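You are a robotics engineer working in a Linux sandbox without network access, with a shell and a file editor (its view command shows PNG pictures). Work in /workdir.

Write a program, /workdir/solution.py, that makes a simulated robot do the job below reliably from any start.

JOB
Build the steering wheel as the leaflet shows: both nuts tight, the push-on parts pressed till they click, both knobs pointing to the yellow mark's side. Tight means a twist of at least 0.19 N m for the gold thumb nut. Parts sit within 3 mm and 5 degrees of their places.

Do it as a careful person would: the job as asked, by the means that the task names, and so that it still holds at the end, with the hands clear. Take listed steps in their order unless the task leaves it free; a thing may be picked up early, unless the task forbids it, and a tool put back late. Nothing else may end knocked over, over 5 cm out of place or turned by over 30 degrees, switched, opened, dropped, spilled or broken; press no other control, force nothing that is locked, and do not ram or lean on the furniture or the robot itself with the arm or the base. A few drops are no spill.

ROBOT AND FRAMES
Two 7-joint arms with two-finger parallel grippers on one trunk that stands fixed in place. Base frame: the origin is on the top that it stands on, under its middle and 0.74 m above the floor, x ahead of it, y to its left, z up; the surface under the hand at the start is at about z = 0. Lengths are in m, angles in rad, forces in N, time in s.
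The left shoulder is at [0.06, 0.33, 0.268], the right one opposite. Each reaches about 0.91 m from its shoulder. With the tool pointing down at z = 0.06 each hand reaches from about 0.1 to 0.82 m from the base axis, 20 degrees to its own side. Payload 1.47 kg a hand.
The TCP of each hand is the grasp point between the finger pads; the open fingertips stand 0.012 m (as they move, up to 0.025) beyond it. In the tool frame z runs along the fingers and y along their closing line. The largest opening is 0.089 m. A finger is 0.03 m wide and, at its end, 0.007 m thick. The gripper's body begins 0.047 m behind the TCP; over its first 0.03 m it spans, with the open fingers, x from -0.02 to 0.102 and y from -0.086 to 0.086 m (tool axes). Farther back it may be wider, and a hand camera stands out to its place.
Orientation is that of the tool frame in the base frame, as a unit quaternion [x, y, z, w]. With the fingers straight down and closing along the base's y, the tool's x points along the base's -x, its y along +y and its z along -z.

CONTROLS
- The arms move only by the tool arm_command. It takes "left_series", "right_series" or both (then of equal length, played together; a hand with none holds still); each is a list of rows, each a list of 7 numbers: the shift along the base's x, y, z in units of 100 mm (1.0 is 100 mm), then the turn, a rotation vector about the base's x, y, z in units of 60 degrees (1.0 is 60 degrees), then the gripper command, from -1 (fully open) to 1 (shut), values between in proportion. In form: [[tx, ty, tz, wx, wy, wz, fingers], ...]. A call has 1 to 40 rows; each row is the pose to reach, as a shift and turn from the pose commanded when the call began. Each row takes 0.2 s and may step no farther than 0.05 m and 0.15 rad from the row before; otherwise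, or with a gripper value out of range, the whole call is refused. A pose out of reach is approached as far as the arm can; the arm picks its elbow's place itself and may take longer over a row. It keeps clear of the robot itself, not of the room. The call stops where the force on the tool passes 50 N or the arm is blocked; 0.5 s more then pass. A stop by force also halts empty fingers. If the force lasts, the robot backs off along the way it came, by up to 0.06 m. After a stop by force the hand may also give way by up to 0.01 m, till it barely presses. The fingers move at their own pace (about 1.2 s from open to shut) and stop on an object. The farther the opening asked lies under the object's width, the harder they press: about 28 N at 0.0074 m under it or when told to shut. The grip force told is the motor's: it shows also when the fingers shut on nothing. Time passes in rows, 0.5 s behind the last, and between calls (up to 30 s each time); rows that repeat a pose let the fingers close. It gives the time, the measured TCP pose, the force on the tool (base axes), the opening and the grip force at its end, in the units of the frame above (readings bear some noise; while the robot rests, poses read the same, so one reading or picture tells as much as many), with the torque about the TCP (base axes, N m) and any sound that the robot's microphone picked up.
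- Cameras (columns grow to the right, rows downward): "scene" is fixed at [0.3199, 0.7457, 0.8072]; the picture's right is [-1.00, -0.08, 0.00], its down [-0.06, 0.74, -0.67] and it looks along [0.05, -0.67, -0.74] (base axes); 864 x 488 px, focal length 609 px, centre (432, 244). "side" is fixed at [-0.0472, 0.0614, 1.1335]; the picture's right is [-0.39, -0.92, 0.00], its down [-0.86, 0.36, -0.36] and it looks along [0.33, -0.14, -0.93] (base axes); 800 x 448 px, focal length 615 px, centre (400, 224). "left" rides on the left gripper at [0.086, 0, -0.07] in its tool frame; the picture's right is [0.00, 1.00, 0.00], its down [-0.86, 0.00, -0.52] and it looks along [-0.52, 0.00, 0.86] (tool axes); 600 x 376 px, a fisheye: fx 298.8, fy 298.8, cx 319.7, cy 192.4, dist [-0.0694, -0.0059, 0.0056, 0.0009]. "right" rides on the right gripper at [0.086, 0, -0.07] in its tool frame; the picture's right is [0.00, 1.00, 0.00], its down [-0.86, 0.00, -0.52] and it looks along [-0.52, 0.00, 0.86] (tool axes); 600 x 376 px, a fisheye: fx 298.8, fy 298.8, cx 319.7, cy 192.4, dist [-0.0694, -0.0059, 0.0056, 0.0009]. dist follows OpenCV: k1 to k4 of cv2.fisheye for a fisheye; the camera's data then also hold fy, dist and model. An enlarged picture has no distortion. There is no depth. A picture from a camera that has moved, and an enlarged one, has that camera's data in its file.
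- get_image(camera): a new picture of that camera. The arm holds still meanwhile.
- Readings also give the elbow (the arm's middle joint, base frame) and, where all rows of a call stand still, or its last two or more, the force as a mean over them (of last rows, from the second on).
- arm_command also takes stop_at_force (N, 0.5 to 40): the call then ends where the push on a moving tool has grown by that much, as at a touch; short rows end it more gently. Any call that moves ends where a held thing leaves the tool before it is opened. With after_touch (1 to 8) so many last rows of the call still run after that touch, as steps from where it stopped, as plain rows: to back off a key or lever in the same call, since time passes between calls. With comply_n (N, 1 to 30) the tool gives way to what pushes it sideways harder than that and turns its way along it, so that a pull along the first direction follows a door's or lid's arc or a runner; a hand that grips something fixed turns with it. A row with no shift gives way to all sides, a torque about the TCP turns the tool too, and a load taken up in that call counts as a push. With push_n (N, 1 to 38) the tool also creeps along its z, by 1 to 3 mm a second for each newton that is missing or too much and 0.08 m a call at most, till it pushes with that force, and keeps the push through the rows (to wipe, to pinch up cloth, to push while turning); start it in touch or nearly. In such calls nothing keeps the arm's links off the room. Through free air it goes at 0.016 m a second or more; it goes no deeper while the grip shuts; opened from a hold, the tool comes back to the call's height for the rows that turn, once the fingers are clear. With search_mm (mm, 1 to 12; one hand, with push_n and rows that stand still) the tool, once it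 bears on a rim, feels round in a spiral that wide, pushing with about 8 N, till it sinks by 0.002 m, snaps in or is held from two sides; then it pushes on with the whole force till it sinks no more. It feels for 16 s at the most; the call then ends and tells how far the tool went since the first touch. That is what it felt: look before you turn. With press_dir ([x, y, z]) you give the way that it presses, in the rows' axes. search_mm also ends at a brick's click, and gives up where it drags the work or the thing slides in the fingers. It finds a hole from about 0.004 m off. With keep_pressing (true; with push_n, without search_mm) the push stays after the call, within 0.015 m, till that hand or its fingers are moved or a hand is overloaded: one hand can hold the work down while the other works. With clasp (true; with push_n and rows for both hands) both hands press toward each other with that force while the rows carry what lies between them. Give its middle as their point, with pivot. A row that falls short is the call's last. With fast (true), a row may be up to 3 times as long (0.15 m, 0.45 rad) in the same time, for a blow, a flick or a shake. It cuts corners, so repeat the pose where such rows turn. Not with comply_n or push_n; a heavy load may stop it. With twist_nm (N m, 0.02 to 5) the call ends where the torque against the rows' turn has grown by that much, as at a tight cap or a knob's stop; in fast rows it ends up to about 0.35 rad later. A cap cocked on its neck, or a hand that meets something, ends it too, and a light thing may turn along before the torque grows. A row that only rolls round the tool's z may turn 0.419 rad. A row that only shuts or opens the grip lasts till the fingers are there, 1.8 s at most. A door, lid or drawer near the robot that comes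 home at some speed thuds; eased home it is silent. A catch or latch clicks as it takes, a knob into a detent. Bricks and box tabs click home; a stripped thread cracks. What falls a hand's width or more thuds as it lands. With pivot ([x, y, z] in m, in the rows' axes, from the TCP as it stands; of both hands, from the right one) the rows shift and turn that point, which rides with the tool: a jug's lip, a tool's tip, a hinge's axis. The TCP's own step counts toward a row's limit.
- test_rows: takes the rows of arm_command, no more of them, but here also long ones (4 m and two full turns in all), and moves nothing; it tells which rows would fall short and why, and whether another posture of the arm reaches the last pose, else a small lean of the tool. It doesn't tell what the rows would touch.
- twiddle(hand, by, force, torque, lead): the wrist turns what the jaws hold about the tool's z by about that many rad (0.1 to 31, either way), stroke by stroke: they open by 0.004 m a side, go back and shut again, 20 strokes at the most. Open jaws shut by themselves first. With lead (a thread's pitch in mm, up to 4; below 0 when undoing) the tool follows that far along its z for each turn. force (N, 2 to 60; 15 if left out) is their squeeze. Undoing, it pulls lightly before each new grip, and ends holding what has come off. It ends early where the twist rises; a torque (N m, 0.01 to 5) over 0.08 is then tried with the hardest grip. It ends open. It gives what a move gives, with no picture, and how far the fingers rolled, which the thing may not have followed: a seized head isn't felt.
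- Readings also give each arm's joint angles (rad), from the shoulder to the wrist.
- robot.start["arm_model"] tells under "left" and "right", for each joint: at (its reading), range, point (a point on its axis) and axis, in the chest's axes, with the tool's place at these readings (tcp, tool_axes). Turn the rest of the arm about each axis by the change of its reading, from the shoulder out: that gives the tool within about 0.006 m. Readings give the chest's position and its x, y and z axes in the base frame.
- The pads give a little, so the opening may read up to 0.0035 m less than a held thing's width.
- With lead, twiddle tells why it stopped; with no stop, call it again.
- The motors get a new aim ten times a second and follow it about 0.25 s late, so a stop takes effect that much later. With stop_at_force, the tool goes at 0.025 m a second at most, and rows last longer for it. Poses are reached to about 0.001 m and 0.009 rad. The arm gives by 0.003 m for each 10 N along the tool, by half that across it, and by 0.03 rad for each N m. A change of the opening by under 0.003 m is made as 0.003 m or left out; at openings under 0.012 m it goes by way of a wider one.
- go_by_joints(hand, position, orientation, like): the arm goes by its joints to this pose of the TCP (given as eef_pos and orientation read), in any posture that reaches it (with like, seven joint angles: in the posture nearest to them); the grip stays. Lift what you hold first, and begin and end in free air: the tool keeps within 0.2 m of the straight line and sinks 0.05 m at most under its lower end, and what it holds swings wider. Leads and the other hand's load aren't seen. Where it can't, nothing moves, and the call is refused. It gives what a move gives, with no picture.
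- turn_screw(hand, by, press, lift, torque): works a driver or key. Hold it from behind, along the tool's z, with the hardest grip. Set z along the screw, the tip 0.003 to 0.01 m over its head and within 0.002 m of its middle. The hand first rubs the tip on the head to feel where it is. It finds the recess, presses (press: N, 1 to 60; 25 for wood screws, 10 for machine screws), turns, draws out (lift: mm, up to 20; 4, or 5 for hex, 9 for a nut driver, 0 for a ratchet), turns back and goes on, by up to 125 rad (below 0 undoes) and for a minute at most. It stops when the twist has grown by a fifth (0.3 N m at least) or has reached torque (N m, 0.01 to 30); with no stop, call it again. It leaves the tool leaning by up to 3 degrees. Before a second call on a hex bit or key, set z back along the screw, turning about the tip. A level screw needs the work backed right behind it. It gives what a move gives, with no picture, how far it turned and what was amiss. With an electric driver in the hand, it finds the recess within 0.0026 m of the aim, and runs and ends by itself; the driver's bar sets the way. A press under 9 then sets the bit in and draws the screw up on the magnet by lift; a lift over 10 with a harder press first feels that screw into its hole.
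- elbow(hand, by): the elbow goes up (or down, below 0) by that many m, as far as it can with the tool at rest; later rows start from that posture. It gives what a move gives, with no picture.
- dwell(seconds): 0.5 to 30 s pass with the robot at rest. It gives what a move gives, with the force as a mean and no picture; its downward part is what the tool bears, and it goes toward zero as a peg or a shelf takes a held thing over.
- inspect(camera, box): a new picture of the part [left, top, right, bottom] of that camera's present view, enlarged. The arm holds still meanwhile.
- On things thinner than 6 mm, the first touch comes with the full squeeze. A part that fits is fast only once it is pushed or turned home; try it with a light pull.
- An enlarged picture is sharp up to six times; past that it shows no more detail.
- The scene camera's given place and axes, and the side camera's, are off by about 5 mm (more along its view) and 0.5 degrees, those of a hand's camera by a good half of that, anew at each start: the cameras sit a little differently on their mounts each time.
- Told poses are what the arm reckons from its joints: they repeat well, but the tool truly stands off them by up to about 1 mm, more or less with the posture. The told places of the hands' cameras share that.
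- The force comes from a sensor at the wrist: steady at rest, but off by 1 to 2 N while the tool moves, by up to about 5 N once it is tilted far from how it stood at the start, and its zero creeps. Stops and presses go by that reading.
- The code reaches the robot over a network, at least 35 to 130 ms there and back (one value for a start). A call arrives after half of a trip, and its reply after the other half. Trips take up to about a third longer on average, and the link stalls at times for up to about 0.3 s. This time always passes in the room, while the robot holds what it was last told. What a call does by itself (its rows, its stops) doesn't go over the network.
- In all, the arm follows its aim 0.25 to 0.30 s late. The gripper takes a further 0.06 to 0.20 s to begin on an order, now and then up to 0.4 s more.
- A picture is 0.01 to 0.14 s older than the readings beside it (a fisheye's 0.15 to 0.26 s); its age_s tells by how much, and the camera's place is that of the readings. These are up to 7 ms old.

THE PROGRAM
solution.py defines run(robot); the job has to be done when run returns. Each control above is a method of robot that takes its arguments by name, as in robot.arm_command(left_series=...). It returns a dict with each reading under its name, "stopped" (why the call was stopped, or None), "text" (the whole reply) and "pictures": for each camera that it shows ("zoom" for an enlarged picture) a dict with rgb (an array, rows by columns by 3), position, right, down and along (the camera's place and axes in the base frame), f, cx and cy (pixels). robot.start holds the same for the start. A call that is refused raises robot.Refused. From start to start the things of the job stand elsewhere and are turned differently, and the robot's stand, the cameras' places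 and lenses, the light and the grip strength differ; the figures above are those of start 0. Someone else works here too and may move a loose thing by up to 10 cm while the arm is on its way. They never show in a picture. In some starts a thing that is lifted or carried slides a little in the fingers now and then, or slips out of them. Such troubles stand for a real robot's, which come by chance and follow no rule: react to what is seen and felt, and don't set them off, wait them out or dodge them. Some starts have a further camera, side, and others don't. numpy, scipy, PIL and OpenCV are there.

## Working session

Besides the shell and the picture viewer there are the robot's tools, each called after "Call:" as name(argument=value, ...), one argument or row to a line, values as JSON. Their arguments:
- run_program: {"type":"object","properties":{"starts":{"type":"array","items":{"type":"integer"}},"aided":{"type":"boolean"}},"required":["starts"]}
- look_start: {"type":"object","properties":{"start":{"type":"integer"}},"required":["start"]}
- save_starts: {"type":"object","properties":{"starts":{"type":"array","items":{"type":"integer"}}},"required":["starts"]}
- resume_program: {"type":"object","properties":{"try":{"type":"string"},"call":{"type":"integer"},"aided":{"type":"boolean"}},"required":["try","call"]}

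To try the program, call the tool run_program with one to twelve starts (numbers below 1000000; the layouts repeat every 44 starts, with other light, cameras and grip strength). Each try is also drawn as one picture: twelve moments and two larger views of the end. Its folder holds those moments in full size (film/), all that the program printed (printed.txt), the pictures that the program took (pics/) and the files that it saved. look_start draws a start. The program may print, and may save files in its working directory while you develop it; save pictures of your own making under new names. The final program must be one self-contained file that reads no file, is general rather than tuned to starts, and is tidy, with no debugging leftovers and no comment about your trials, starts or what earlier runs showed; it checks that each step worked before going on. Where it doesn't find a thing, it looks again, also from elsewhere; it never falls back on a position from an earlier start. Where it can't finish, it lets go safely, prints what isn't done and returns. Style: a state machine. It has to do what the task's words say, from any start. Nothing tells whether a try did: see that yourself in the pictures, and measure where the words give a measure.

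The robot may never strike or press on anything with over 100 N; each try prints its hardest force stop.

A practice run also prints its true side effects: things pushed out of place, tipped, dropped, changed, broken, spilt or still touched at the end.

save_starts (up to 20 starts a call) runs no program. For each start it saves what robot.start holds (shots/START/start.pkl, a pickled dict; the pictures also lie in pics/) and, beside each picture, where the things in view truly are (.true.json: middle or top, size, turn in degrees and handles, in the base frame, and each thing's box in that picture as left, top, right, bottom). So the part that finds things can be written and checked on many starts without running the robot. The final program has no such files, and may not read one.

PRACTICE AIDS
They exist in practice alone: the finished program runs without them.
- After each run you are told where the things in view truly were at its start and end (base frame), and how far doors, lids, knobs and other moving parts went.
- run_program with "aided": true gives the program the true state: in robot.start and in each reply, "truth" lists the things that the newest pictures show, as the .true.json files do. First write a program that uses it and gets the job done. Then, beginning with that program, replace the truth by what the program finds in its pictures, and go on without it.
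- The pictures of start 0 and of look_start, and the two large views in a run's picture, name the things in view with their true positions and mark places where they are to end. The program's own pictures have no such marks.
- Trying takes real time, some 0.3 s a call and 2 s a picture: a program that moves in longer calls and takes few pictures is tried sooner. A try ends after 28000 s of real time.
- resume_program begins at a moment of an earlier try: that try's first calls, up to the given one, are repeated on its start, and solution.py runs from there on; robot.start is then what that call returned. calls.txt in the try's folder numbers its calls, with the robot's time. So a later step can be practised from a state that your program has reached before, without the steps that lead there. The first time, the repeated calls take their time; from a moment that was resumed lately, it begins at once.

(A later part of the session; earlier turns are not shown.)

View /workdir/v/a.png

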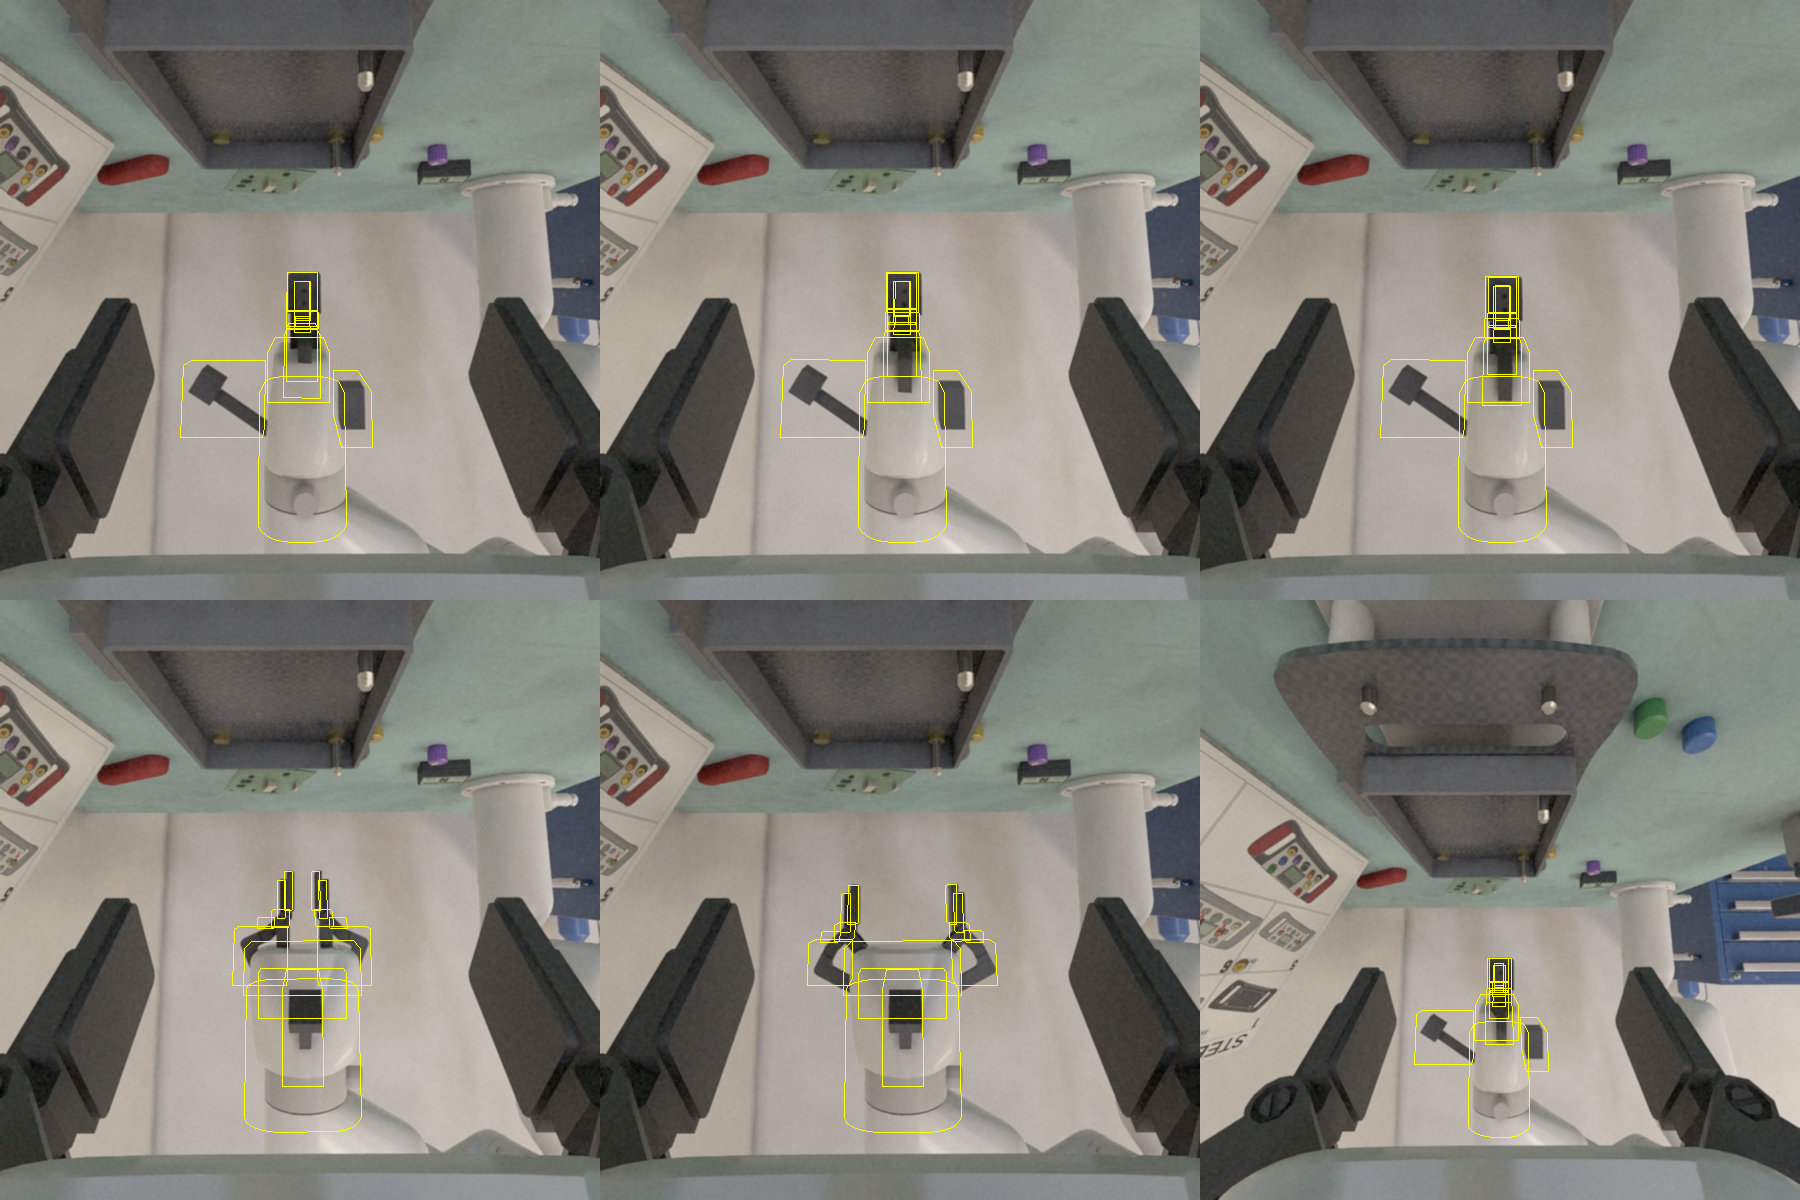

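```bash
cd /workdir && wc -l src/*.py && cat src/10_geometry.py src/20_models.py
```

```text
   96 src/10_geometry.py
  132 src/20_models.py
   87 src/25_parts.py
   67 src/28_kinds.py
  207 src/30_vision.py
  107 src/40_finding.py
  214 src/50_arm.py
   82 src/55_world.py
  341 src/60_planner.py
  114 src/65_scout.py
  299 src/70_job.py
  105 src/90_dev.py
 1851 total
"""Builds the steering wheel of the leaflet with two arms, their hand cameras and their sense of touch.

The job is a state machine (class Job). For each part, in the leaflet's order, it finds the part, plans a grasp,
picks it, carries it over its place, lines it up by sight, sets it in by touch, fastens it and checks the result.
Lengths are in m and angles in rad; the tables of shapes are in mm. A pose is a 4 x 4 matrix in the base frame.
"""
import copy
import enum
import functools
import itertools
from dataclasses import dataclass, field, replace

import cv2
import numpy as np
from scipy.spatial.transform import Rotation

MM = 0.001
DEG = np.pi / 180
X, Y, Z = np.eye(3)
DOWN = np.diag([-1.0, 1.0, -1.0])


# ---------------------------------------------------------------- geometry

def rot(vector):
    return cv2.Rodrigues(np.array(vector, float))[0]


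def rotvec(matrix):
    return Rotation.from_matrix(matrix).as_rotvec()


def make_pose(place=(0, 0, 0), axes=np.eye(3)):
    pose = np.eye(4)
    pose[:3, :3], pose[:3, 3] = axes, place
    return pose


def moved(pose, shift=(0, 0, 0), turn=(0, 0, 0), pivot=None):
    """The pose turned about the pivot, or else its own origin, and shifted; both go by the base axes."""
    turning, pivot = rot(turn), pose[:3, 3] if pivot is None else pivot
    return make_pose(pivot + turning @ (pose[:3, 3] - pivot) + shift, turning @ pose[:3, :3])


def at_height(pose, z):
    return moved(pose, Z * (z - pose[2, 3]))


def apply(pose, points):
    return np.asarray(points, float) @ pose[:3, :3].T + pose[:3, 3]


def inverse(pose):
    return make_pose(-pose[:3, 3] @ pose[:3, :3], pose[:3, :3].T)


def between(first, last, share):
    return moved(first, share * (last - first)[:3, 3], share * rotvec(last[:3, :3] @ first[:3, :3].T))


def tool_axes(yaw, lean=0.0):
    """The tool pointing down, leaning about its closing line (above 0 the camera rises), then turned by yaw."""
    return rot(Z * yaw) @ rot(Y * lean) @ DOWN


def tool_angles(pose):
    yaw = np.arctan2(-pose[0, 1], pose[1, 1])
    along = rot(Z * -yaw) @ pose[:3, 2]
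    return yaw, np.arctan2(-along[0], -along[2])


def heading(vector):
    return np.arctan2(vector[1], vector[0])


def wrap(angle, period=2 * np.pi):
    return (angle + period / 2) % period - period / 2


def norm(vectors):
    return np.linalg.norm(vectors, axis=-1)


def unit(vector):
    return vector / norm(vector)


def apart(first, second):
    """The level distance between two poses."""
    return norm((first - second)[:2, 3])


def angle_between(first, last):
    return norm(rotvec(last[:3, :3] @ first[:3, :3].T))


# ---------------------------------------------------------------- shapes

AMPLE = 12 * MM


class Solid:
    """A convex piece of a model, given by its corners in mm. With a look, its outline is sought in pictures;
    with a facing it is a flat mark, seen from above (1) or from below (-1) only."""

    def __init__(self, look, corners, radius=0.0, facing=0, weight=1.0):
        self.look, self.facing, self.weight, self.radius = look, facing, weight, radius * MM
        self.corners = np.unique(np.round(corners, 3), axis=0) * MM
        low, high = self.corners.min(0), self.corners.max(0)
        self.centre, self.half = (low + high) / 2, (high - low) / 2


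def ring(x, y, length, width, z, radius):
    arc = np.linspace(0, np.pi / 2, 9 if radius > 3 else 4)
    quarter = np.c_[length / 2 + radius * (np.cos(arc) - 1), width / 2 + radius * (np.sin(arc) - 1)]
    flat = np.vstack([quarter * signs for signs in itertools.product((1, -1), repeat=2)]) + (x, y)
    return np.c_[flat, np.full(len(flat), z)]


def block(look, x, y, length, width, foot, top, radius=0.0, bevel=0.0, **more):
    rings = [ring(x, y, length, width, foot, radius), ring(x, y, length, width, top - bevel, radius),
             ring(x, y, length - 2 * bevel, width - 2 * bevel, top, max(radius - bevel, 0))]
    return Solid(look, np.vstack(rings), radius, **more)


def drum(look, x, y, radius, foot, top, **more):
    return block(look, x, y, 2 * radius, 2 * radius, foot, top, radius, **more)


def mark(look, x, y, length, width, z, radius=0.0, facing=1, **more):
    return block(look, x, y, length, width, z, z, radius, facing=facing, **more)


def spot(look, x, y, radius, z, **more):
    return mark(look, x, y, 2 * radius, 2 * radius, z, radius, **more)


class Model:
    def __init__(self, *solids):
        self.bulk = [solid for solid in solids if not solid.facing]
        self.solids = self.bulk + [solid for solid in solids if solid.facing]
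        self.centres = np.array([solid.centre for solid in self.bulk])
        self.halves = np.array([solid.half for solid in self.bulk])
        self.radii = np.array([solid.radius for solid in self.bulk])
        self.corners = np.vstack([solid.corners for solid in solids])
        self.low, self.high = self.corners.min(0), self.corners.max(0)
        self.middle = (self.low + self.high) / 2
        self.span = norm(self.corners - self.middle).max()

    def skin(self):
        """Points all over the solids' surfaces."""
        points = []
        for solid in self.bulk:
            counts = np.clip(np.ceil(solid.half / (3.5 * MM)), 1, 6).astype(int) + 1
            grid = np.array(list(itertools.product(*[np.linspace(-1, 1, count) for count in counts])))
            grid = grid[abs(grid).max(1) == 1] * solid.half
            core = np.clip(grid[:, :2], solid.radius - solid.half[:2], solid.half[:2] - solid.radius)
            rim = grid[:, :2] - core
            grid[:, :2] = core + rim * np.minimum(1, solid.radius / (norm(rim)[:, None] + 1e-9))
            points.append(grid + solid.centre)
        return np.unique(np.vstack(points), axis=0)

    def resting(self, axes, place):
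        """The pose with these axes, the middle over the place and the lowest corner at its height."""
        pose = make_pose(place - axes @ self.middle, axes)
        return moved(pose, Z * (place[2] - apply(pose, self.corners)[:, 2].min()))


def corner_distance(u, v):
    """The signed distance from the quarter plane where both are below 0."""
    return np.sqrt(np.maximum(u, 0) ** 2 + np.maximum(v, 0) ** 2) + np.minimum(np.maximum(u, v), 0)


@dataclass(frozen=True, eq=False)
class Body:
    """A model at a pose."""
    model: Model
    pose: np.ndarray

    @property
    def middle(self):
        return apply(self.pose, self.model.middle)

    @property
    def tilt(self):
        return np.arccos(np.clip(self.pose[2, 2], -1, 1))

    @property
    def footing(self):
        """The point under its middle, level with its lowest corner."""
        return np.array([*self.middle[:2], apply(self.pose, self.model.corners)[:, 2].min()])

    def at(self, pose):
        return replace(self, pose=pose)

    def moved(self, shift=(0, 0, 0), turn=(0, 0, 0)):
        return self.at(moved(self.pose, shift, turn, self.middle))

    def distance(self, points, chosen=slice(None)):
        """The signed distance from each point to the nearest of the chosen solids."""
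        centres, halves, radii = self.model.centres[chosen], self.model.halves[chosen], self.model.radii[chosen]
        local = (points - self.pose[:3, 3]) @ self.pose[:3, :3]
        x, y, z = (abs(local[..., axis, None] - centres[:, axis]) - halves[:, axis] for axis in range(3))
        return corner_distance(corner_distance(x + radii, y + radii) - radii, z).min(-1)

    def clearance(self, balls):
        """The least room between the solids and balls (rows of x, y, z, radius), if any come near."""
        model, margin = self.model, balls[:, 3].max() + AMPLE
        local = (self.pose[:3, :3].T @ (balls[:, :3] - self.pose[:3, 3]).T)
        low, high = model.centres - model.halves - margin, model.centres + model.halves + margin
        chosen = ((low < local.max(1)) & (high > local.min(1))).all(1)
        if not chosen.any():
            return AMPLE
        near = ((local > low[chosen].min(0)[:, None]) & (local < high[chosen].max(0)[:, None])).all(0)
        return np.min(self.distance(balls[near, :3], chosen) - balls[near, 3], initial=AMPLE)

    def cuts(self, eye, points):
        """For each point and solid, whether the line of sight passes through the solid's box."""
        local = inverse(self.pose)
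        start = apply(local, eye)
        rays = (apply(local, points) - start)[:, None] + 1e-12
        halves = self.model.halves - 0.4 * MM - 0.1 * np.outer(self.model.radii, (1, 1, 0))
        middle, half = (self.model.centres - start) / rays, halves / abs(rays)
        enter, leave = (middle - half).max(-1), (middle + half).min(-1)
        return (enter < leave) & (enter < 1) & (enter > 0)
```

```bash
cd /workdir && cat src/25_parts.py src/28_kinds.py
```

```text
# The wheel's own frame: x to the right, y toward the yellow mark, z up from the table. Parts stand on z = 0.
PLATE_EDGE = [(0, 74.1), (60, 74), (90, 73.4), (110.4, 71.8), (117.5, 70.7), (122.8, 68.9), (127.2, 65.4), (130, 60.6),
              (132.5, 49.4), (134.7, 22), (134.9, 0), (134.4, -25), (132.8, -45), (130.3, -59), (127.7, -64.2),
              (123.4, -67.4), (112.2, -69.1), (102, -68.8)]
STUDS = [(-66, -40), (66, -40)]
PINS = [(x, y) for x in (-118, 118) for y in (-35, 35)]
STEMS = [(-35, -33), (35, -33), (-58, 36), (-58, 0), (58, 36), (58, 0)]
CHIPS = [(-54, 14, 12, 8), (54, 20, 6, 14), (52, -8, 10, 5), (-28, -28, 10, 6), (0, -30, 14, 14), (30, -32, 8, 12)]
LAMPS = ['green', 'green', 'yellow', 'red', 'yellow', 'green', 'green']
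BORED = dict(facing=-1, weight=2)

WHEEL = Model(
    Solid('carbon', [(side * x, y, z) for x, y in PLATE_EDGE for side in (-1, 1) for z in (43, 46)], 12),
    block(None, 0, -66, 196, 10, 40, 48), block(None, 0, 0, 250, 120, 0, 42),
    mark('yellow', 0, 65, 20, 12, 46.2, weight=4),
    mark('light', 0, 0, 162, 112, 66, 4, weight=0.3), mark('dark', 0, 0, 156, 106, 66, 1, weight=0.3),
    *[block(None, x, 0, 3, 112, 46, 66) for x in (-79.5, 79.5)],
    *[block(None, 0, y, 162, 3, 46, 66) for y in (-54.5, 54.5)],
    *[drum('yellow', x, y, 5.5, 48, 50, weight=2) for x in (-66, 66) for y in (-40, 40)],
    *[drum(None, x, y, 3, 50, 75) for x, y in STUDS], *[drum(None, x, y, 3, 46, 52.9) for x, y in PINS],
    *[spot('light', x, y, 3, 53, weight=2) for x, y in PINS])
BOARD = Model(
    block('green', 0, 0, 150, 100, 0, 2, 2),
    block('plain', 0, 4, 35.8, 11.8, 2, 12, bevel=0.4, weight=2), block('plain', 0, 44, 19.7, 4.8, 2, 10, bevel=0.4, weight=2),
    *[block('plain', *chip, 2, 3.5, weight=1.5) for chip in CHIPS],
    *[spot('any', x, y, 3.6, 0, **BORED) for x, y in STUDS])
FACE = Model(
    block('any', 0, 0, 162, 112, 0, 3, 5), drum('dark', 0, -33, 13, 3, 15, bevel=1),
    *[drum('dark', x, y, 10.5, 3, 5) for x, y in STEMS],
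    *[drum('light', x, y, 4, 5, 11, bevel=1, weight=0.5) for x, y in STEMS],
    *[mark('any', 0, y, length, width, z, facing=facing, weight=0.5)
      for y, length, width in ((12, 60, 44), (44, 58, 13)) for z, facing in ((3, 1), (0, -1))])
DISPLAY = Model(
    block('dark', 0, 0, 58, 42, 0, 20, 1, 0.6), mark('light', 0, 0, 52.3, 34.2, 20.1),
    mark('dark', 0, 11.6, 47, 5.6, 20.1), mark('dark', 0, -3.7, 10.2, 20.7, 20.1))
BAR = Model(
    block('grey', 0, 0, 56, 11, 0, 20, 1.5, 0.5), mark('dark', 0, 0, 20.6, 5.6, 0, facing=-1),
    *[spot(colour, 7.5 * (k - 3), 0, 2.5, 20.3) for k, colour in enumerate(LAMPS)])
NUT = Model(
    drum('yellow', 0, 0, 12.1, 4.5, 15, bevel=1.4), drum('yellow', 0, 0, 7.8, 0, 4.5),
    spot('dark', 0, 0, 3.4, 14.7, weight=2), spot('dark', 0, 0, 3.35, 0.3, **BORED))
GRIP = Model(
    Solid('red', np.vstack([ring(0, 0, width, length, z, 0.44 * width) for z, width, length in
                            ((0, 26.9, 114.8), (6, 29, 117.2), (12, 28.6, 116.4), (17, 27.6, 113.8), (20, 22.1, 108))]), 12),
    *[spot('dark', 0, y, 3.3, 0, **BORED) for y in (-35, 35)])
LEAFLET = Model(mark('paper', 0, 162, 420, 324, 0), block(None, 0, 162, 426, 332, -170, 0))
LEAFLET_SLOPE = 55 * DEG
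STAND = Model(
    *[drum(None, 60, y, 64, 0, 12) for y in (-330, 330)], *[drum(None, 60, y, 52, 0, 200) for y in (-330, 330)],
    *[block(None, 0, y, 70, 60, 0, 90) for y in (-330, 330)], *[drum(None, 60, y, 75, 190, 330) for y in (-330, 330)],
    drum(None, 0, 0, 52, 0, 85), block(None, -30, 0, 206, 66, 80, 115), block(None, -130, 0, 200, 70, 110, 900))


def cap_model(colour):
    return Model(drum(colour, 0, 0, 9.5, 0, 13, bevel=1.4), spot('dark', 0, 0, 4.3, 0, **BORED))


def knob_model(colour, pointer=True):
    return Model(drum(colour, 0, 0, 10.3, 0, 18, bevel=2.2), spot('dark', 0, 0, 4.3, 0, **BORED),
                 *[mark('pale', 0, 4.25, 2.3, 8.5, 18.1, weight=2)] * pointer)


def fingertip(gap):
    """How far the fingertips stand beyond the TCP at this opening."""
    return np.interp(gap / MM, [0, 15, 30, 40, 55, 70, 80, 88.8], [23.8, 24.4, 24.4, 23.9, 21.5, 18.2, 15.1, 11.6]) * MM


def hand_model(gap):
    """The gripper in its tool frame. Only the fingers have a look."""
    return opened_hand(round(gap / MM / 2, 1))


@functools.lru_cache(maxsize=None)
def opened_hand(inner):
    tip = fingertip(2 * inner * MM) / MM
    elbow = 57 + 0.68 * inner
    solids = [block(None, 3, 0, 52, 104, -85, -45), block(None, 0, 0, 76, 104, -190, -85, 30),
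              block(None, 73, 0, 74, 28, -125, -62), block(None, -46, 0, 26, 90, -122, -78)]
    for side in (-1, 1):
        solids += [block('dark', 0, side * (inner + 3.5), 29.6, 7, tip - 37, tip - 0.3),
                   block('dark', 0, side * (inner + 10.5), 15, 7, tip - 45, tip - 8.7),
                   block(None, 0, side * (inner + 11), 30, 16, tip - 52, tip - 37.5),
                   block(None, 0, side * (inner + 5 + elbow) / 2, 30, elbow - inner - 5, -80, tip - 54),
                   block(None, 0, side * (inner + 25), 14, 16, tip - 54, tip - 45)]
    return Model(*solids)


# ---------------------------------------------------------------- the parts and the leaflet's steps

@dataclass(frozen=True)
class Pinch:
    """The feature that the fingers take, in mm and in the part's own frame."""
    middle: tuple
    width: float
    patch: tuple                # how far its faces reach from the middle: along the pads, and upward
    tips: tuple                 # heights for the fingertips while the part is set in, the best first
    closing: float = None       # the heading of the closing line; None on a round part
    ledge: float = 0.0          # the fingers stay this far above the part's foot


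@dataclass(frozen=True, eq=False)
class Kind:
    name: str
    model: Model
    tint: tuple                 # brightness, red and blue against the table, as logarithms
    blob: float                 # about half its breadth in mm
    rests: tuple                # the turns from upright that it can lie in
    period: float               # the turn after which it fits its seat again; 0 for any
    pinch: Pinch
    seats: tuple                # its places on the wheel in mm
    foot: float                 # the height of its foot in mm when it is home,
    rim: float                  # and when it stands on its seat's rim instead
    fastening: str


UPRIGHT = (np.zeros(3),)
ROUND_RESTS = (*UPRIGHT, X * np.pi / 2, X * np.pi)
BOX_RESTS = (*ROUND_RESTS, X * -np.pi / 2)
FULL, HALF = 2 * np.pi, np.pi


def cap_kind(colour, tint, seat):
    return Kind(f'{colour} cap', cap_model(colour), tint, 10, ROUND_RESTS, 0,
                Pinch((0, 0, 6), 19, (0, 5.5), (3.5, 5.5)), (seat,), 71, 77, 'press')


def knob_kind(colour, tint, seat):
    return Kind(f'{colour} knob', knob_model(colour), tint, 11, ROUND_RESTS, FULL,
                Pinch((0, 0, 8), 20, (0, 7.5), (4.5, 7)), (seat,), 71, 77, 'press')


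KINDS = [
    Kind('circuit board', BOARD, (-0.71, -0.39, -0.37), 50, UPRIGHT, FULL,
         Pinch((0, 4, 7), 11.9, (17, 4.5), (3.5,), np.pi / 2, 2), ((0, 0),), 50, 75, 'lay'),
    Kind('light bar', BAR, (-0.19, 0.18, 0.04), 12, BOX_RESTS, HALF,
         Pinch((0, 0, 10), 56, (5, 9.5), (7, 10, 13.5), 0), ((0, 44),), 52, 60, 'press'),
    Kind('display', DISPLAY, (-0.5, 0.12, -0.05), 24, (*BOX_RESTS, Y * np.pi / 2, Y * -np.pi / 2), FULL,
         Pinch((0, 0, 10), 58, (20, 9.5), (7, 10, 12.5), 0), ((0, 12),), 52, 62, 'press'),
    Kind('face plate', FACE, (-0.1, 0.14, 0.01), 56, UPRIGHT, FULL,
         Pinch((0, -33, 9), 26, (0, 5.5), (4.5, 7.5), np.pi / 2, 3), ((0, 0),), 66, 75, 'lay'),
    Kind('thumb nut', NUT, (-0.3, 0.38, -0.73), 12, ROUND_RESTS, 0,
         Pinch((0, 0, 9.5), 23.2, (0, 4.5), (7.5,)), tuple(STUDS), 69, 75, 'screw'),
    knob_kind('orange', (-0.22, 0.66, -0.5), (-35, -33)),
    knob_kind('purple', (-0.27, 0.46, 0.54), (35, -33)),
    cap_kind('red', (-0.55, 1.19, -0.04), (-58, 36)),
    cap_kind('yellow', (0.0, 0.33, -0.95), (-58, 0)),
    cap_kind('green', (-0.48, -0.32, -0.42), (58, 36)),
    cap_kind('blue', (-0.4, -0.18, 0.49), (58, 0)),
    Kind('hand grip', GRIP, (-0.79, 1.18, -0.03), 18, (*UPRIGHT, Y * np.pi / 2, Y * np.pi), HALF,
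         Pinch((0, 0, 9), 28.5, (45, 7), (4, 7), 0), ((-118, 0), (118, 0)), 46, 54, 'press'),
]
BOARD_KIND, FACE_KIND = KINDS[0], KINDS[3]
```

```bash
cd /workdir && cat src/30_vision.py src/40_finding.py
```

```text
# ---------------------------------------------------------------- vision

# How the inside of an outline differs from its surroundings, as weights on the logarithms of red, green and blue.
LOOKS = {
    'light': (1, 1, 1), 'dark': (-1, -1, -1), 'any': (0, 0, 0), 'grey': (7, -7, 0), 'paper': (6, -4, 0),
    'carbon': (2, -4, -1), 'red': (3, -1.5, -1.5), 'orange': (3, -1, -2), 'yellow': (2, 1, -3),
    'green': (-2.5, 5, -2.5), 'plain': (2.5, -5, 2.5), 'blue': (-3, -1, 4), 'purple': (1, -4, 3), 'pale': (0, 3, 0),
}


def logs(rgb):
    return np.log(np.maximum(rgb, 0) + 12)


def sample(image, pixels):
    flat = pixels.reshape(-1, pixels.shape[-2], 2).astype(np.float32)
    values = cv2.remap(image, flat, None, cv2.INTER_LINEAR, borderMode=cv2.BORDER_REPLICATE)
    return values.reshape(pixels.shape[:-1] + image.shape[2:])


class View:
    """A picture with its camera. Blockers are bodies known to stand in the line of sight."""

    def __init__(self, picture, shift=0.0, blockers=(), table_hue=None):
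        u, _, v = np.linalg.svd(np.array([picture['right'], picture['down'], picture['along']], float))
        self.axes, self.eye = u @ v, np.array(picture['position'], float) + shift
        self.focal = np.array([picture['f'], picture.get('fy', picture['f'])])
        self.middle = np.array([picture['cx'], picture['cy']]) - 0.5
        self.bend = picture['dist'] if picture.get('model') == 'fisheye' else None
        self.rgb = cv2.GaussianBlur(np.asarray(picture['rgb'], np.float32), (0, 0), 0.8)
        self.size = np.array(self.rgb.shape[1::-1])
        self.blockers, self.table_hue = list(blockers), table_hue
        self.soft = {}

    def carried(self, motion):
        """The same camera after a rigid motion, to foresee what it would show."""
        other = copy.copy(self)
        other.eye, other.axes = apply(motion, self.eye), self.axes @ motion[:3, :3].T
        other.blockers = [body.at(motion @ body.pose) for body in self.blockers]
        return other

    def softened(self, width):
        if width not in self.soft:
            self.soft[width] = logs(cv2.GaussianBlur(self.rgb, (0, 0), width / 3))
        return self.soft[width]

    def project(self, points):
        local = (points - self.eye) @ self.axes.T
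        if self.bend is None:
            return self.middle + self.focal * local[..., :2] / np.maximum(local[..., 2:], 1e-3)
        off_axis = np.hypot(local[..., :1], local[..., 1:2]) + 1e-9
        angle = np.arctan2(off_axis, local[..., 2:])
        bent = angle * np.polyval([*self.bend[::-1], 1], np.minimum(angle, 1.3) ** 2)
        return self.middle + self.focal * local[..., :2] * bent / off_axis

    def shows(self, pixels, border=4):
        inside = ((pixels > border) & (pixels < self.size - border - 1)).all(-1)
        return inside if self.bend is None else inside & (norm((pixels - self.middle) / self.focal) < 0.96)

    def scale(self, point):
        """Pixels per metre at the point."""
        reach = point - self.eye
        return self.focal[0] / max(norm(reach) if self.bend is not None else reach @ self.axes[2], 0.02)

    def silhouette(self, bodies, margin=0.0):
        """A mask of the pixels that the blockers and the given bodies cover, widened by the margin."""
        mask = np.zeros(self.size[::-1], np.uint8)
        for body in [*self.blockers, *bodies]:
            for solid in body.model.solids:
                corners = apply(body.pose, solid.corners)
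                if ((corners - self.eye) @ self.axes[2]).min() > 0.01 and (solid.look or body in self.blockers):
                    halfway = (corners[:, None] + corners[::max(len(corners) // 8, 1)]).reshape(-1, 3) / 2
                    hull = cv2.convexHull(np.int32(self.project(np.vstack([corners, halfway]))))
                    cv2.fillConvexPoly(mask, hull, 1)
                    cv2.polylines(mask, [hull], True, 1, int(2 * margin * self.scale(corners[0])) + 2)
        return mask

    def hidden(self, points, bodies=()):
        """Which of the points lie behind or inside a blocker or one of the given bodies."""
        covered = np.zeros(len(points), bool)
        for body in [*self.blockers, *bodies]:
            covered |= body.cuts(self.eye, points).any(1)
        return covered


@dataclass
class Edges:
    points: np.ndarray
    normals: np.ndarray
    looks: np.ndarray
    weights: np.ndarray
    share: float


def outline(view, body, others=(), spacing=5.0, most=120):
    """Points on the outlines of the body's solids that the view should show, with their outward normals in it."""
    eye = apply(inverse(body.pose), view.eye)
    scale = view.scale(body.middle)
    rows = [np.zeros((0, 11))]
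    for index, solid in enumerate(body.model.solids):
        sight = eye - solid.centre
        if solid.look is None or (solid.facing and solid.facing * sight[2] < 0.2 * norm(sight)):
            continue
        corners = apply(body.pose, solid.corners)
        pixels = view.project(corners)
        start = cv2.convexHull(pixels.astype(np.float32), returnPoints=False)[:, 0]
        end = np.roll(start, -1)
        lengths = norm(pixels[end] - pixels[start]) + 1e-6
        run = np.cumsum(lengths)
        count = int(np.clip(run[-1] / spacing, 8, most))
        along = (np.arange(count) + 0.5) * run[-1] / count
        side = np.searchsorted(run, along)
        share = 1 - (run[side] - along) / lengths[side]
        direction = corners[end[side]] - corners[start[side]]
        extra = [*LOOKS[solid.look], solid.weight * run[-1] / count / scale, index]
        rows.append(np.hstack([corners[start[side]] + share[:, None] * direction, direction, np.tile(extra, (count, 1))]))
    rows = np.vstack(rows)
    points, pixels = rows[:, :3], view.project(rows[:, :3])
    tangents = view.project(points + 1e-3 * rows[:, 3:6]) - pixels
    normals = tangents[:, ::-1] * (1, -1) / (norm(tangents)[:, None] + 1e-12)
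    free = ~(body.cuts(view.eye, points) & (rows[:, 10:] != np.arange(len(body.model.bulk)))).any(1)
    seen = free & view.shows(pixels) & ~view.hidden(points, others)
    share = rows[seen, 9].sum() / max(rows[free, 9].sum(), 1e-9)
    return Edges(points[seen], normals[seen], rows[seen, 6:9], rows[seen, 9], share)


def contrast(drop, looks):
    """How well a step in the logarithms of the colour, from outside to inside, is of the expected kind."""
    return np.where(looks.any(-1), (drop * looks).sum(-1), 2 * norm(drop) - 0.1)


def scan(view, body, reach, step, yaws, others=()):
    """The best pose of the body on a level grid of shifts and turns, with its score."""
    offsets = np.arange(-round(reach / step), round(reach / step) + 1) * step
    shifts = np.array([(x, y, 0) for x in offsets for y in offsets if np.hypot(x, y) <= reach + step / 2])
    width = max(0.8 * step * view.scale(body.middle), 1.5)
    image = view.softened(round(width))
    best = (-np.inf, body.pose)
    for yaw in yaws:
        turned = body.moved(turn=Z * yaw)
        edges = outline(view, turned, others, max(2 * width, 4), 40)
        if len(edges.points) < 5:
            continue
        pixels = view.project(edges.points + shifts[:, None])
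        drop = sample(image, pixels - width * edges.normals) - sample(image, pixels + width * edges.normals)
        scores = (np.tanh(contrast(drop, edges.looks)) * view.shows(pixels)) @ edges.weights
        if scores.max() > best[0]:
            best = (scores.max(), moved(turned.pose, shifts[scores.argmax()]))
    return body.at(best[1])


def trace(view, edges, reach):
    """For each outline point the offset in pixels of the likeliest edge along its normal, and that edge's contrast."""
    steps = np.arange(-np.ceil(reach) - 2.5, np.ceil(reach) + 2.6, 0.5)
    colours = sample(view.rgb, view.project(edges.points)[:, None] + steps[:, None] * edges.normals[:, None])
    levels = logs(colours)
    kind = contrast(levels[:, :-8] - levels[:, 8:], edges.looks[:, None])[:, 1:-1]
    sharp = norm(colours[:, 2:-6] - colours[:, 6:-2])
    before, here, after = sharp[:, :-2], sharp[:, 1:-1], sharp[:, 2:]
    steps = steps[5:-5]
    merit = np.tanh(np.maximum(kind, 0) / 1.5) * ((here >= before) & (here > after)) * np.exp(-(steps / reach) ** 2 / 2)
    pick = np.arange(len(merit)), merit.argmax(1)
    fraction = (before - after)[pick] / np.minimum(2 * (before - 2 * here + after)[pick], -1e-6)
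    return steps[pick[1]] + 0.5 * np.clip(fraction, -0.5, 0.5), np.where(merit[pick] > 0, kind[pick], 0)


@dataclass
class Match:
    """A body laid over a picture: the share of its outline in sight, and how much of that the picture bears out."""
    body: 'Body'
    share: float = 0.0
    support: float = 0.0
    evidence: float = 0.0

    def holds(self, support=0.6, share=0.4):
        return self.support >= support and self.share >= share

    def unless_outdone(self, other):
        return other if other.evidence > self.evidence + 0.1 * abs(self.evidence) else self


def fit(view, body, spread, reach, others=(), axes=np.eye(3)):
    """Draws the body's outline onto the picture's edges. Spread: the doubt in its shift and turn along these axes."""
    doubt, change = np.maximum(spread, 1e-6), np.zeros(6)
    scale = view.scale(body.middle)
    finest = max(0.7 * MM * scale, 1.6)
    for radius in np.geomspace(max(reach * scale, finest), finest, 5).tolist() + [finest]:
        edges = outline(view, body, others)
        if len(edges.points) < 8:
            return Match(body)
        offsets, strengths = trace(view, edges, radius)
        pixels, levers = view.project(edges.points), edges.points - body.middle
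        slopes = np.stack([((view.project(edges.points + 1e-4 * axis) - pixels) * edges.normals).sum(1) / 1e-4
                           for axis in np.eye(3)], 1)
        slopes = np.hstack([slopes @ axes, np.cross(levers, slopes) @ axes])
        trust = np.clip(strengths - 0.2, 0, 1) * edges.weights / (3 * MM) / (radius / 3) ** 2
        update = np.zeros(6)
        for softness in (1.0, 0.6, 0.35, 0.35):
            weights = trust / (1 + ((offsets - slopes @ update) / (softness * radius)) ** 2) ** 2
            update = np.linalg.solve(slopes.T * weights @ slopes + np.diag(doubt ** -2),
                                     slopes.T @ (weights * offsets) - change / doubt ** 2)
        change += update
        body = body.moved(axes @ update[:3], axes @ update[3:])
    borne = np.clip(strengths / 0.3 - 0.7, 0, 1) * np.clip(2 - 2.5 * abs(offsets - slopes @ update) / finest, 0, 1)
    return Match(body, edges.share, borne @ edges.weights / edges.weights.sum(), (2 * borne - 1) @ edges.weights)


# ---------------------------------------------------------------- finding things

CELL = 2.5 * MM
FLOOR = np.stack([*np.meshgrid(np.arange(-0.15, 0.95, CELL), np.arange(-0.9, 0.9, CELL), indexing='ij')], -1)
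TINT_WEIGHTS = np.array([0.3, 1, 1], np.float32)


def doubts(level, height, tilt, turn):
    """A spread for fit, from mm and degrees."""
    return np.array([level * MM, level * MM, height * MM, tilt * DEG, tilt * DEG, turn * DEG])


def tints(rgb):
    red, green, blue = np.moveaxis(logs(rgb), -1, 0)
    return np.stack([(red + green + blue) / 3, red - green, blue - green], -1)


def blur(cells, width):
    """A Gaussian blur over a plan of the table; a wide one is done on a coarser grid."""
    cells, shrink = cells.astype(np.float32), max(int(width / CELL / 3), 1)
    small = cv2.resize(cells, None, fx=1 / shrink, fy=1 / shrink, interpolation=cv2.INTER_AREA)
    return cv2.resize(cv2.GaussianBlur(small, (0, 0), width / CELL / shrink), cells.shape[1::-1])


class Plan:
    """A wide picture laid flat at a height: where it shows bare table, and how the rest differs from that."""

    def __init__(self, view, height=6 * MM, covered=()):
        self.view, self.points = view, np.dstack([FLOOR, np.full(FLOOR.shape[:2], height)])
        self.pixels = view.project(self.points)
        sight = self.points - view.eye
        self.seen = view.shows(self.pixels) & (norm(sight[..., :2]) < -1.3 * sight[..., 2])
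        self.seen &= sample(view.silhouette(covered, 1 * MM), self.pixels) == 0
        tint = tints(sample(view.rgb, self.pixels))
        smooth = blur(tint, 3 * MM)
        if view.table_hue is None:
            central = self.seen & (abs(FLOOR - (0.3, 0)) < (0.22, 0.55)).all(-1)
        else:
            central = self.seen & (norm(smooth[..., 1:] - view.table_hue) < 0.15)
        if central.sum() < 500:
            raise Blocked
        typical, shading = np.median(smooth[central], 0), np.zeros(2)
        for tolerance in (0.12, 0.08, 0.07, 0.06):
            darker = np.clip(smooth[..., :1] - typical[0], -1, 0.2)
            self.bare = self.seen & (norm(smooth[..., 1:] - typical[1:] - darker * shading) < tolerance)
            values = smooth[self.bare & central]
            typical, spread = np.median(values, 0), np.cov(values.T)
            shading = spread[0, 1:] / spread[0, 0]
        self.table_hue = typical[1:]
        self.bare = cv2.morphologyEx(self.bare.astype(np.uint8), cv2.MORPH_OPEN, np.ones((5, 5))) > 0
        self.nearness = blur(self.bare, 50 * MM)
        self.tint = tint - blur(tint * self.bare[..., None], 50 * MM) / (self.nearness[..., None] + 1e-4)

    def leads(self, tint, blob, span, known=(), count=3):
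        """The middles of the patches most like a thing of this tint and size, with their scores."""
        usable = self.seen & ~self.bare & (self.nearness > 0.1)
        usable &= sample(self.view.silhouette(known, 3 * MM), self.pixels) == 0
        key, shade = np.float32(tint) * TINT_WEIGHTS, blur(self.tint, min(0.25 * blob, 6 * MM))[usable] * TINT_WEIGHTS
        along = shade @ key / (key @ key)
        across = norm(shade - along[:, None] * key) / norm(key)
        like = np.zeros(usable.shape)
        like[usable] = np.clip(np.minimum(along, 2.5 - along).clip(None, 1) - across, 0, 1)
        score = (blur(like, 0.6 * blob) - blur(like, 1.8 * blob))[usable]
        points, like, found = self.points[usable], like[usable] + 1e-6, []
        while len(found) < count and score.max(initial=0) > 0.08:
            peak = middle = points[score.argmax()]
            for _ in range(4):
                near = norm(points - middle) < span
                middle = like[near] @ points[near] / like[near].sum()
            found.append((score.max(), middle))
            score[(norm(points - middle) < span + blob / 2) | (norm(points - peak) < blob)] = 0
        return found


def hue_fits(view, kind, body):
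    """Whether the picture has the kind's colour where the body lies."""
    inside = (view.silhouette([body]) > view.silhouette(()))
    if not inside.any():
        return False
    hue, wanted = np.median(tints(view.rgb[inside])[:, 1:], 0) - view.table_hue, np.array(kind.tint[1:])
    strength = np.clip(hue @ wanted / (wanted @ wanted), 0.45, 1.6)
    return norm(hue - strength * wanted) < 0.1 + 0.22 * strength * norm(wanted)


def settle(view, body, reach, turn, others, spread=None, axes=np.eye(3)):
    """The best match of a body that lies within reach and within a turn of where it is believed to lie."""
    step = max(body.model.span / 16, 1.5 * MM, 1.5 / view.scale(body.middle), reach / 14)
    count = int(turn * body.model.span / step / 1.3)
    body = scan(view, body, reach, step, np.linspace(-turn, turn, 2 * count + 1) if count else [0], others)
    spread = doubts(8, 0.2, 0.1, 8) if spread is None else spread
    flips = (0, HALF) if turn >= HALF else (0,)
    return max((fit(view, body.moved(turn=Z * flip), spread, 1.3 * step, others, axes) for flip in flips),
               key=lambda match: match.evidence)


def has_heading(kind, body):
    """Whether a turn about the upright changes how the part looks."""
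    return kind.period > 0 or abs(body.pose[2, 2]) < 0.9


def recognise(view, kind, place, reach, others):
    """The best match of the kind near the place, in whichever way it rests there."""
    bodies = [Body(kind.model, kind.model.resting(rot(rest), place)) for rest in kind.rests]
    return functools.reduce(Match.unless_outdone, [settle(view, body, reach, HALF * has_heading(kind, body), others)
                                                   for body in bodies])
```

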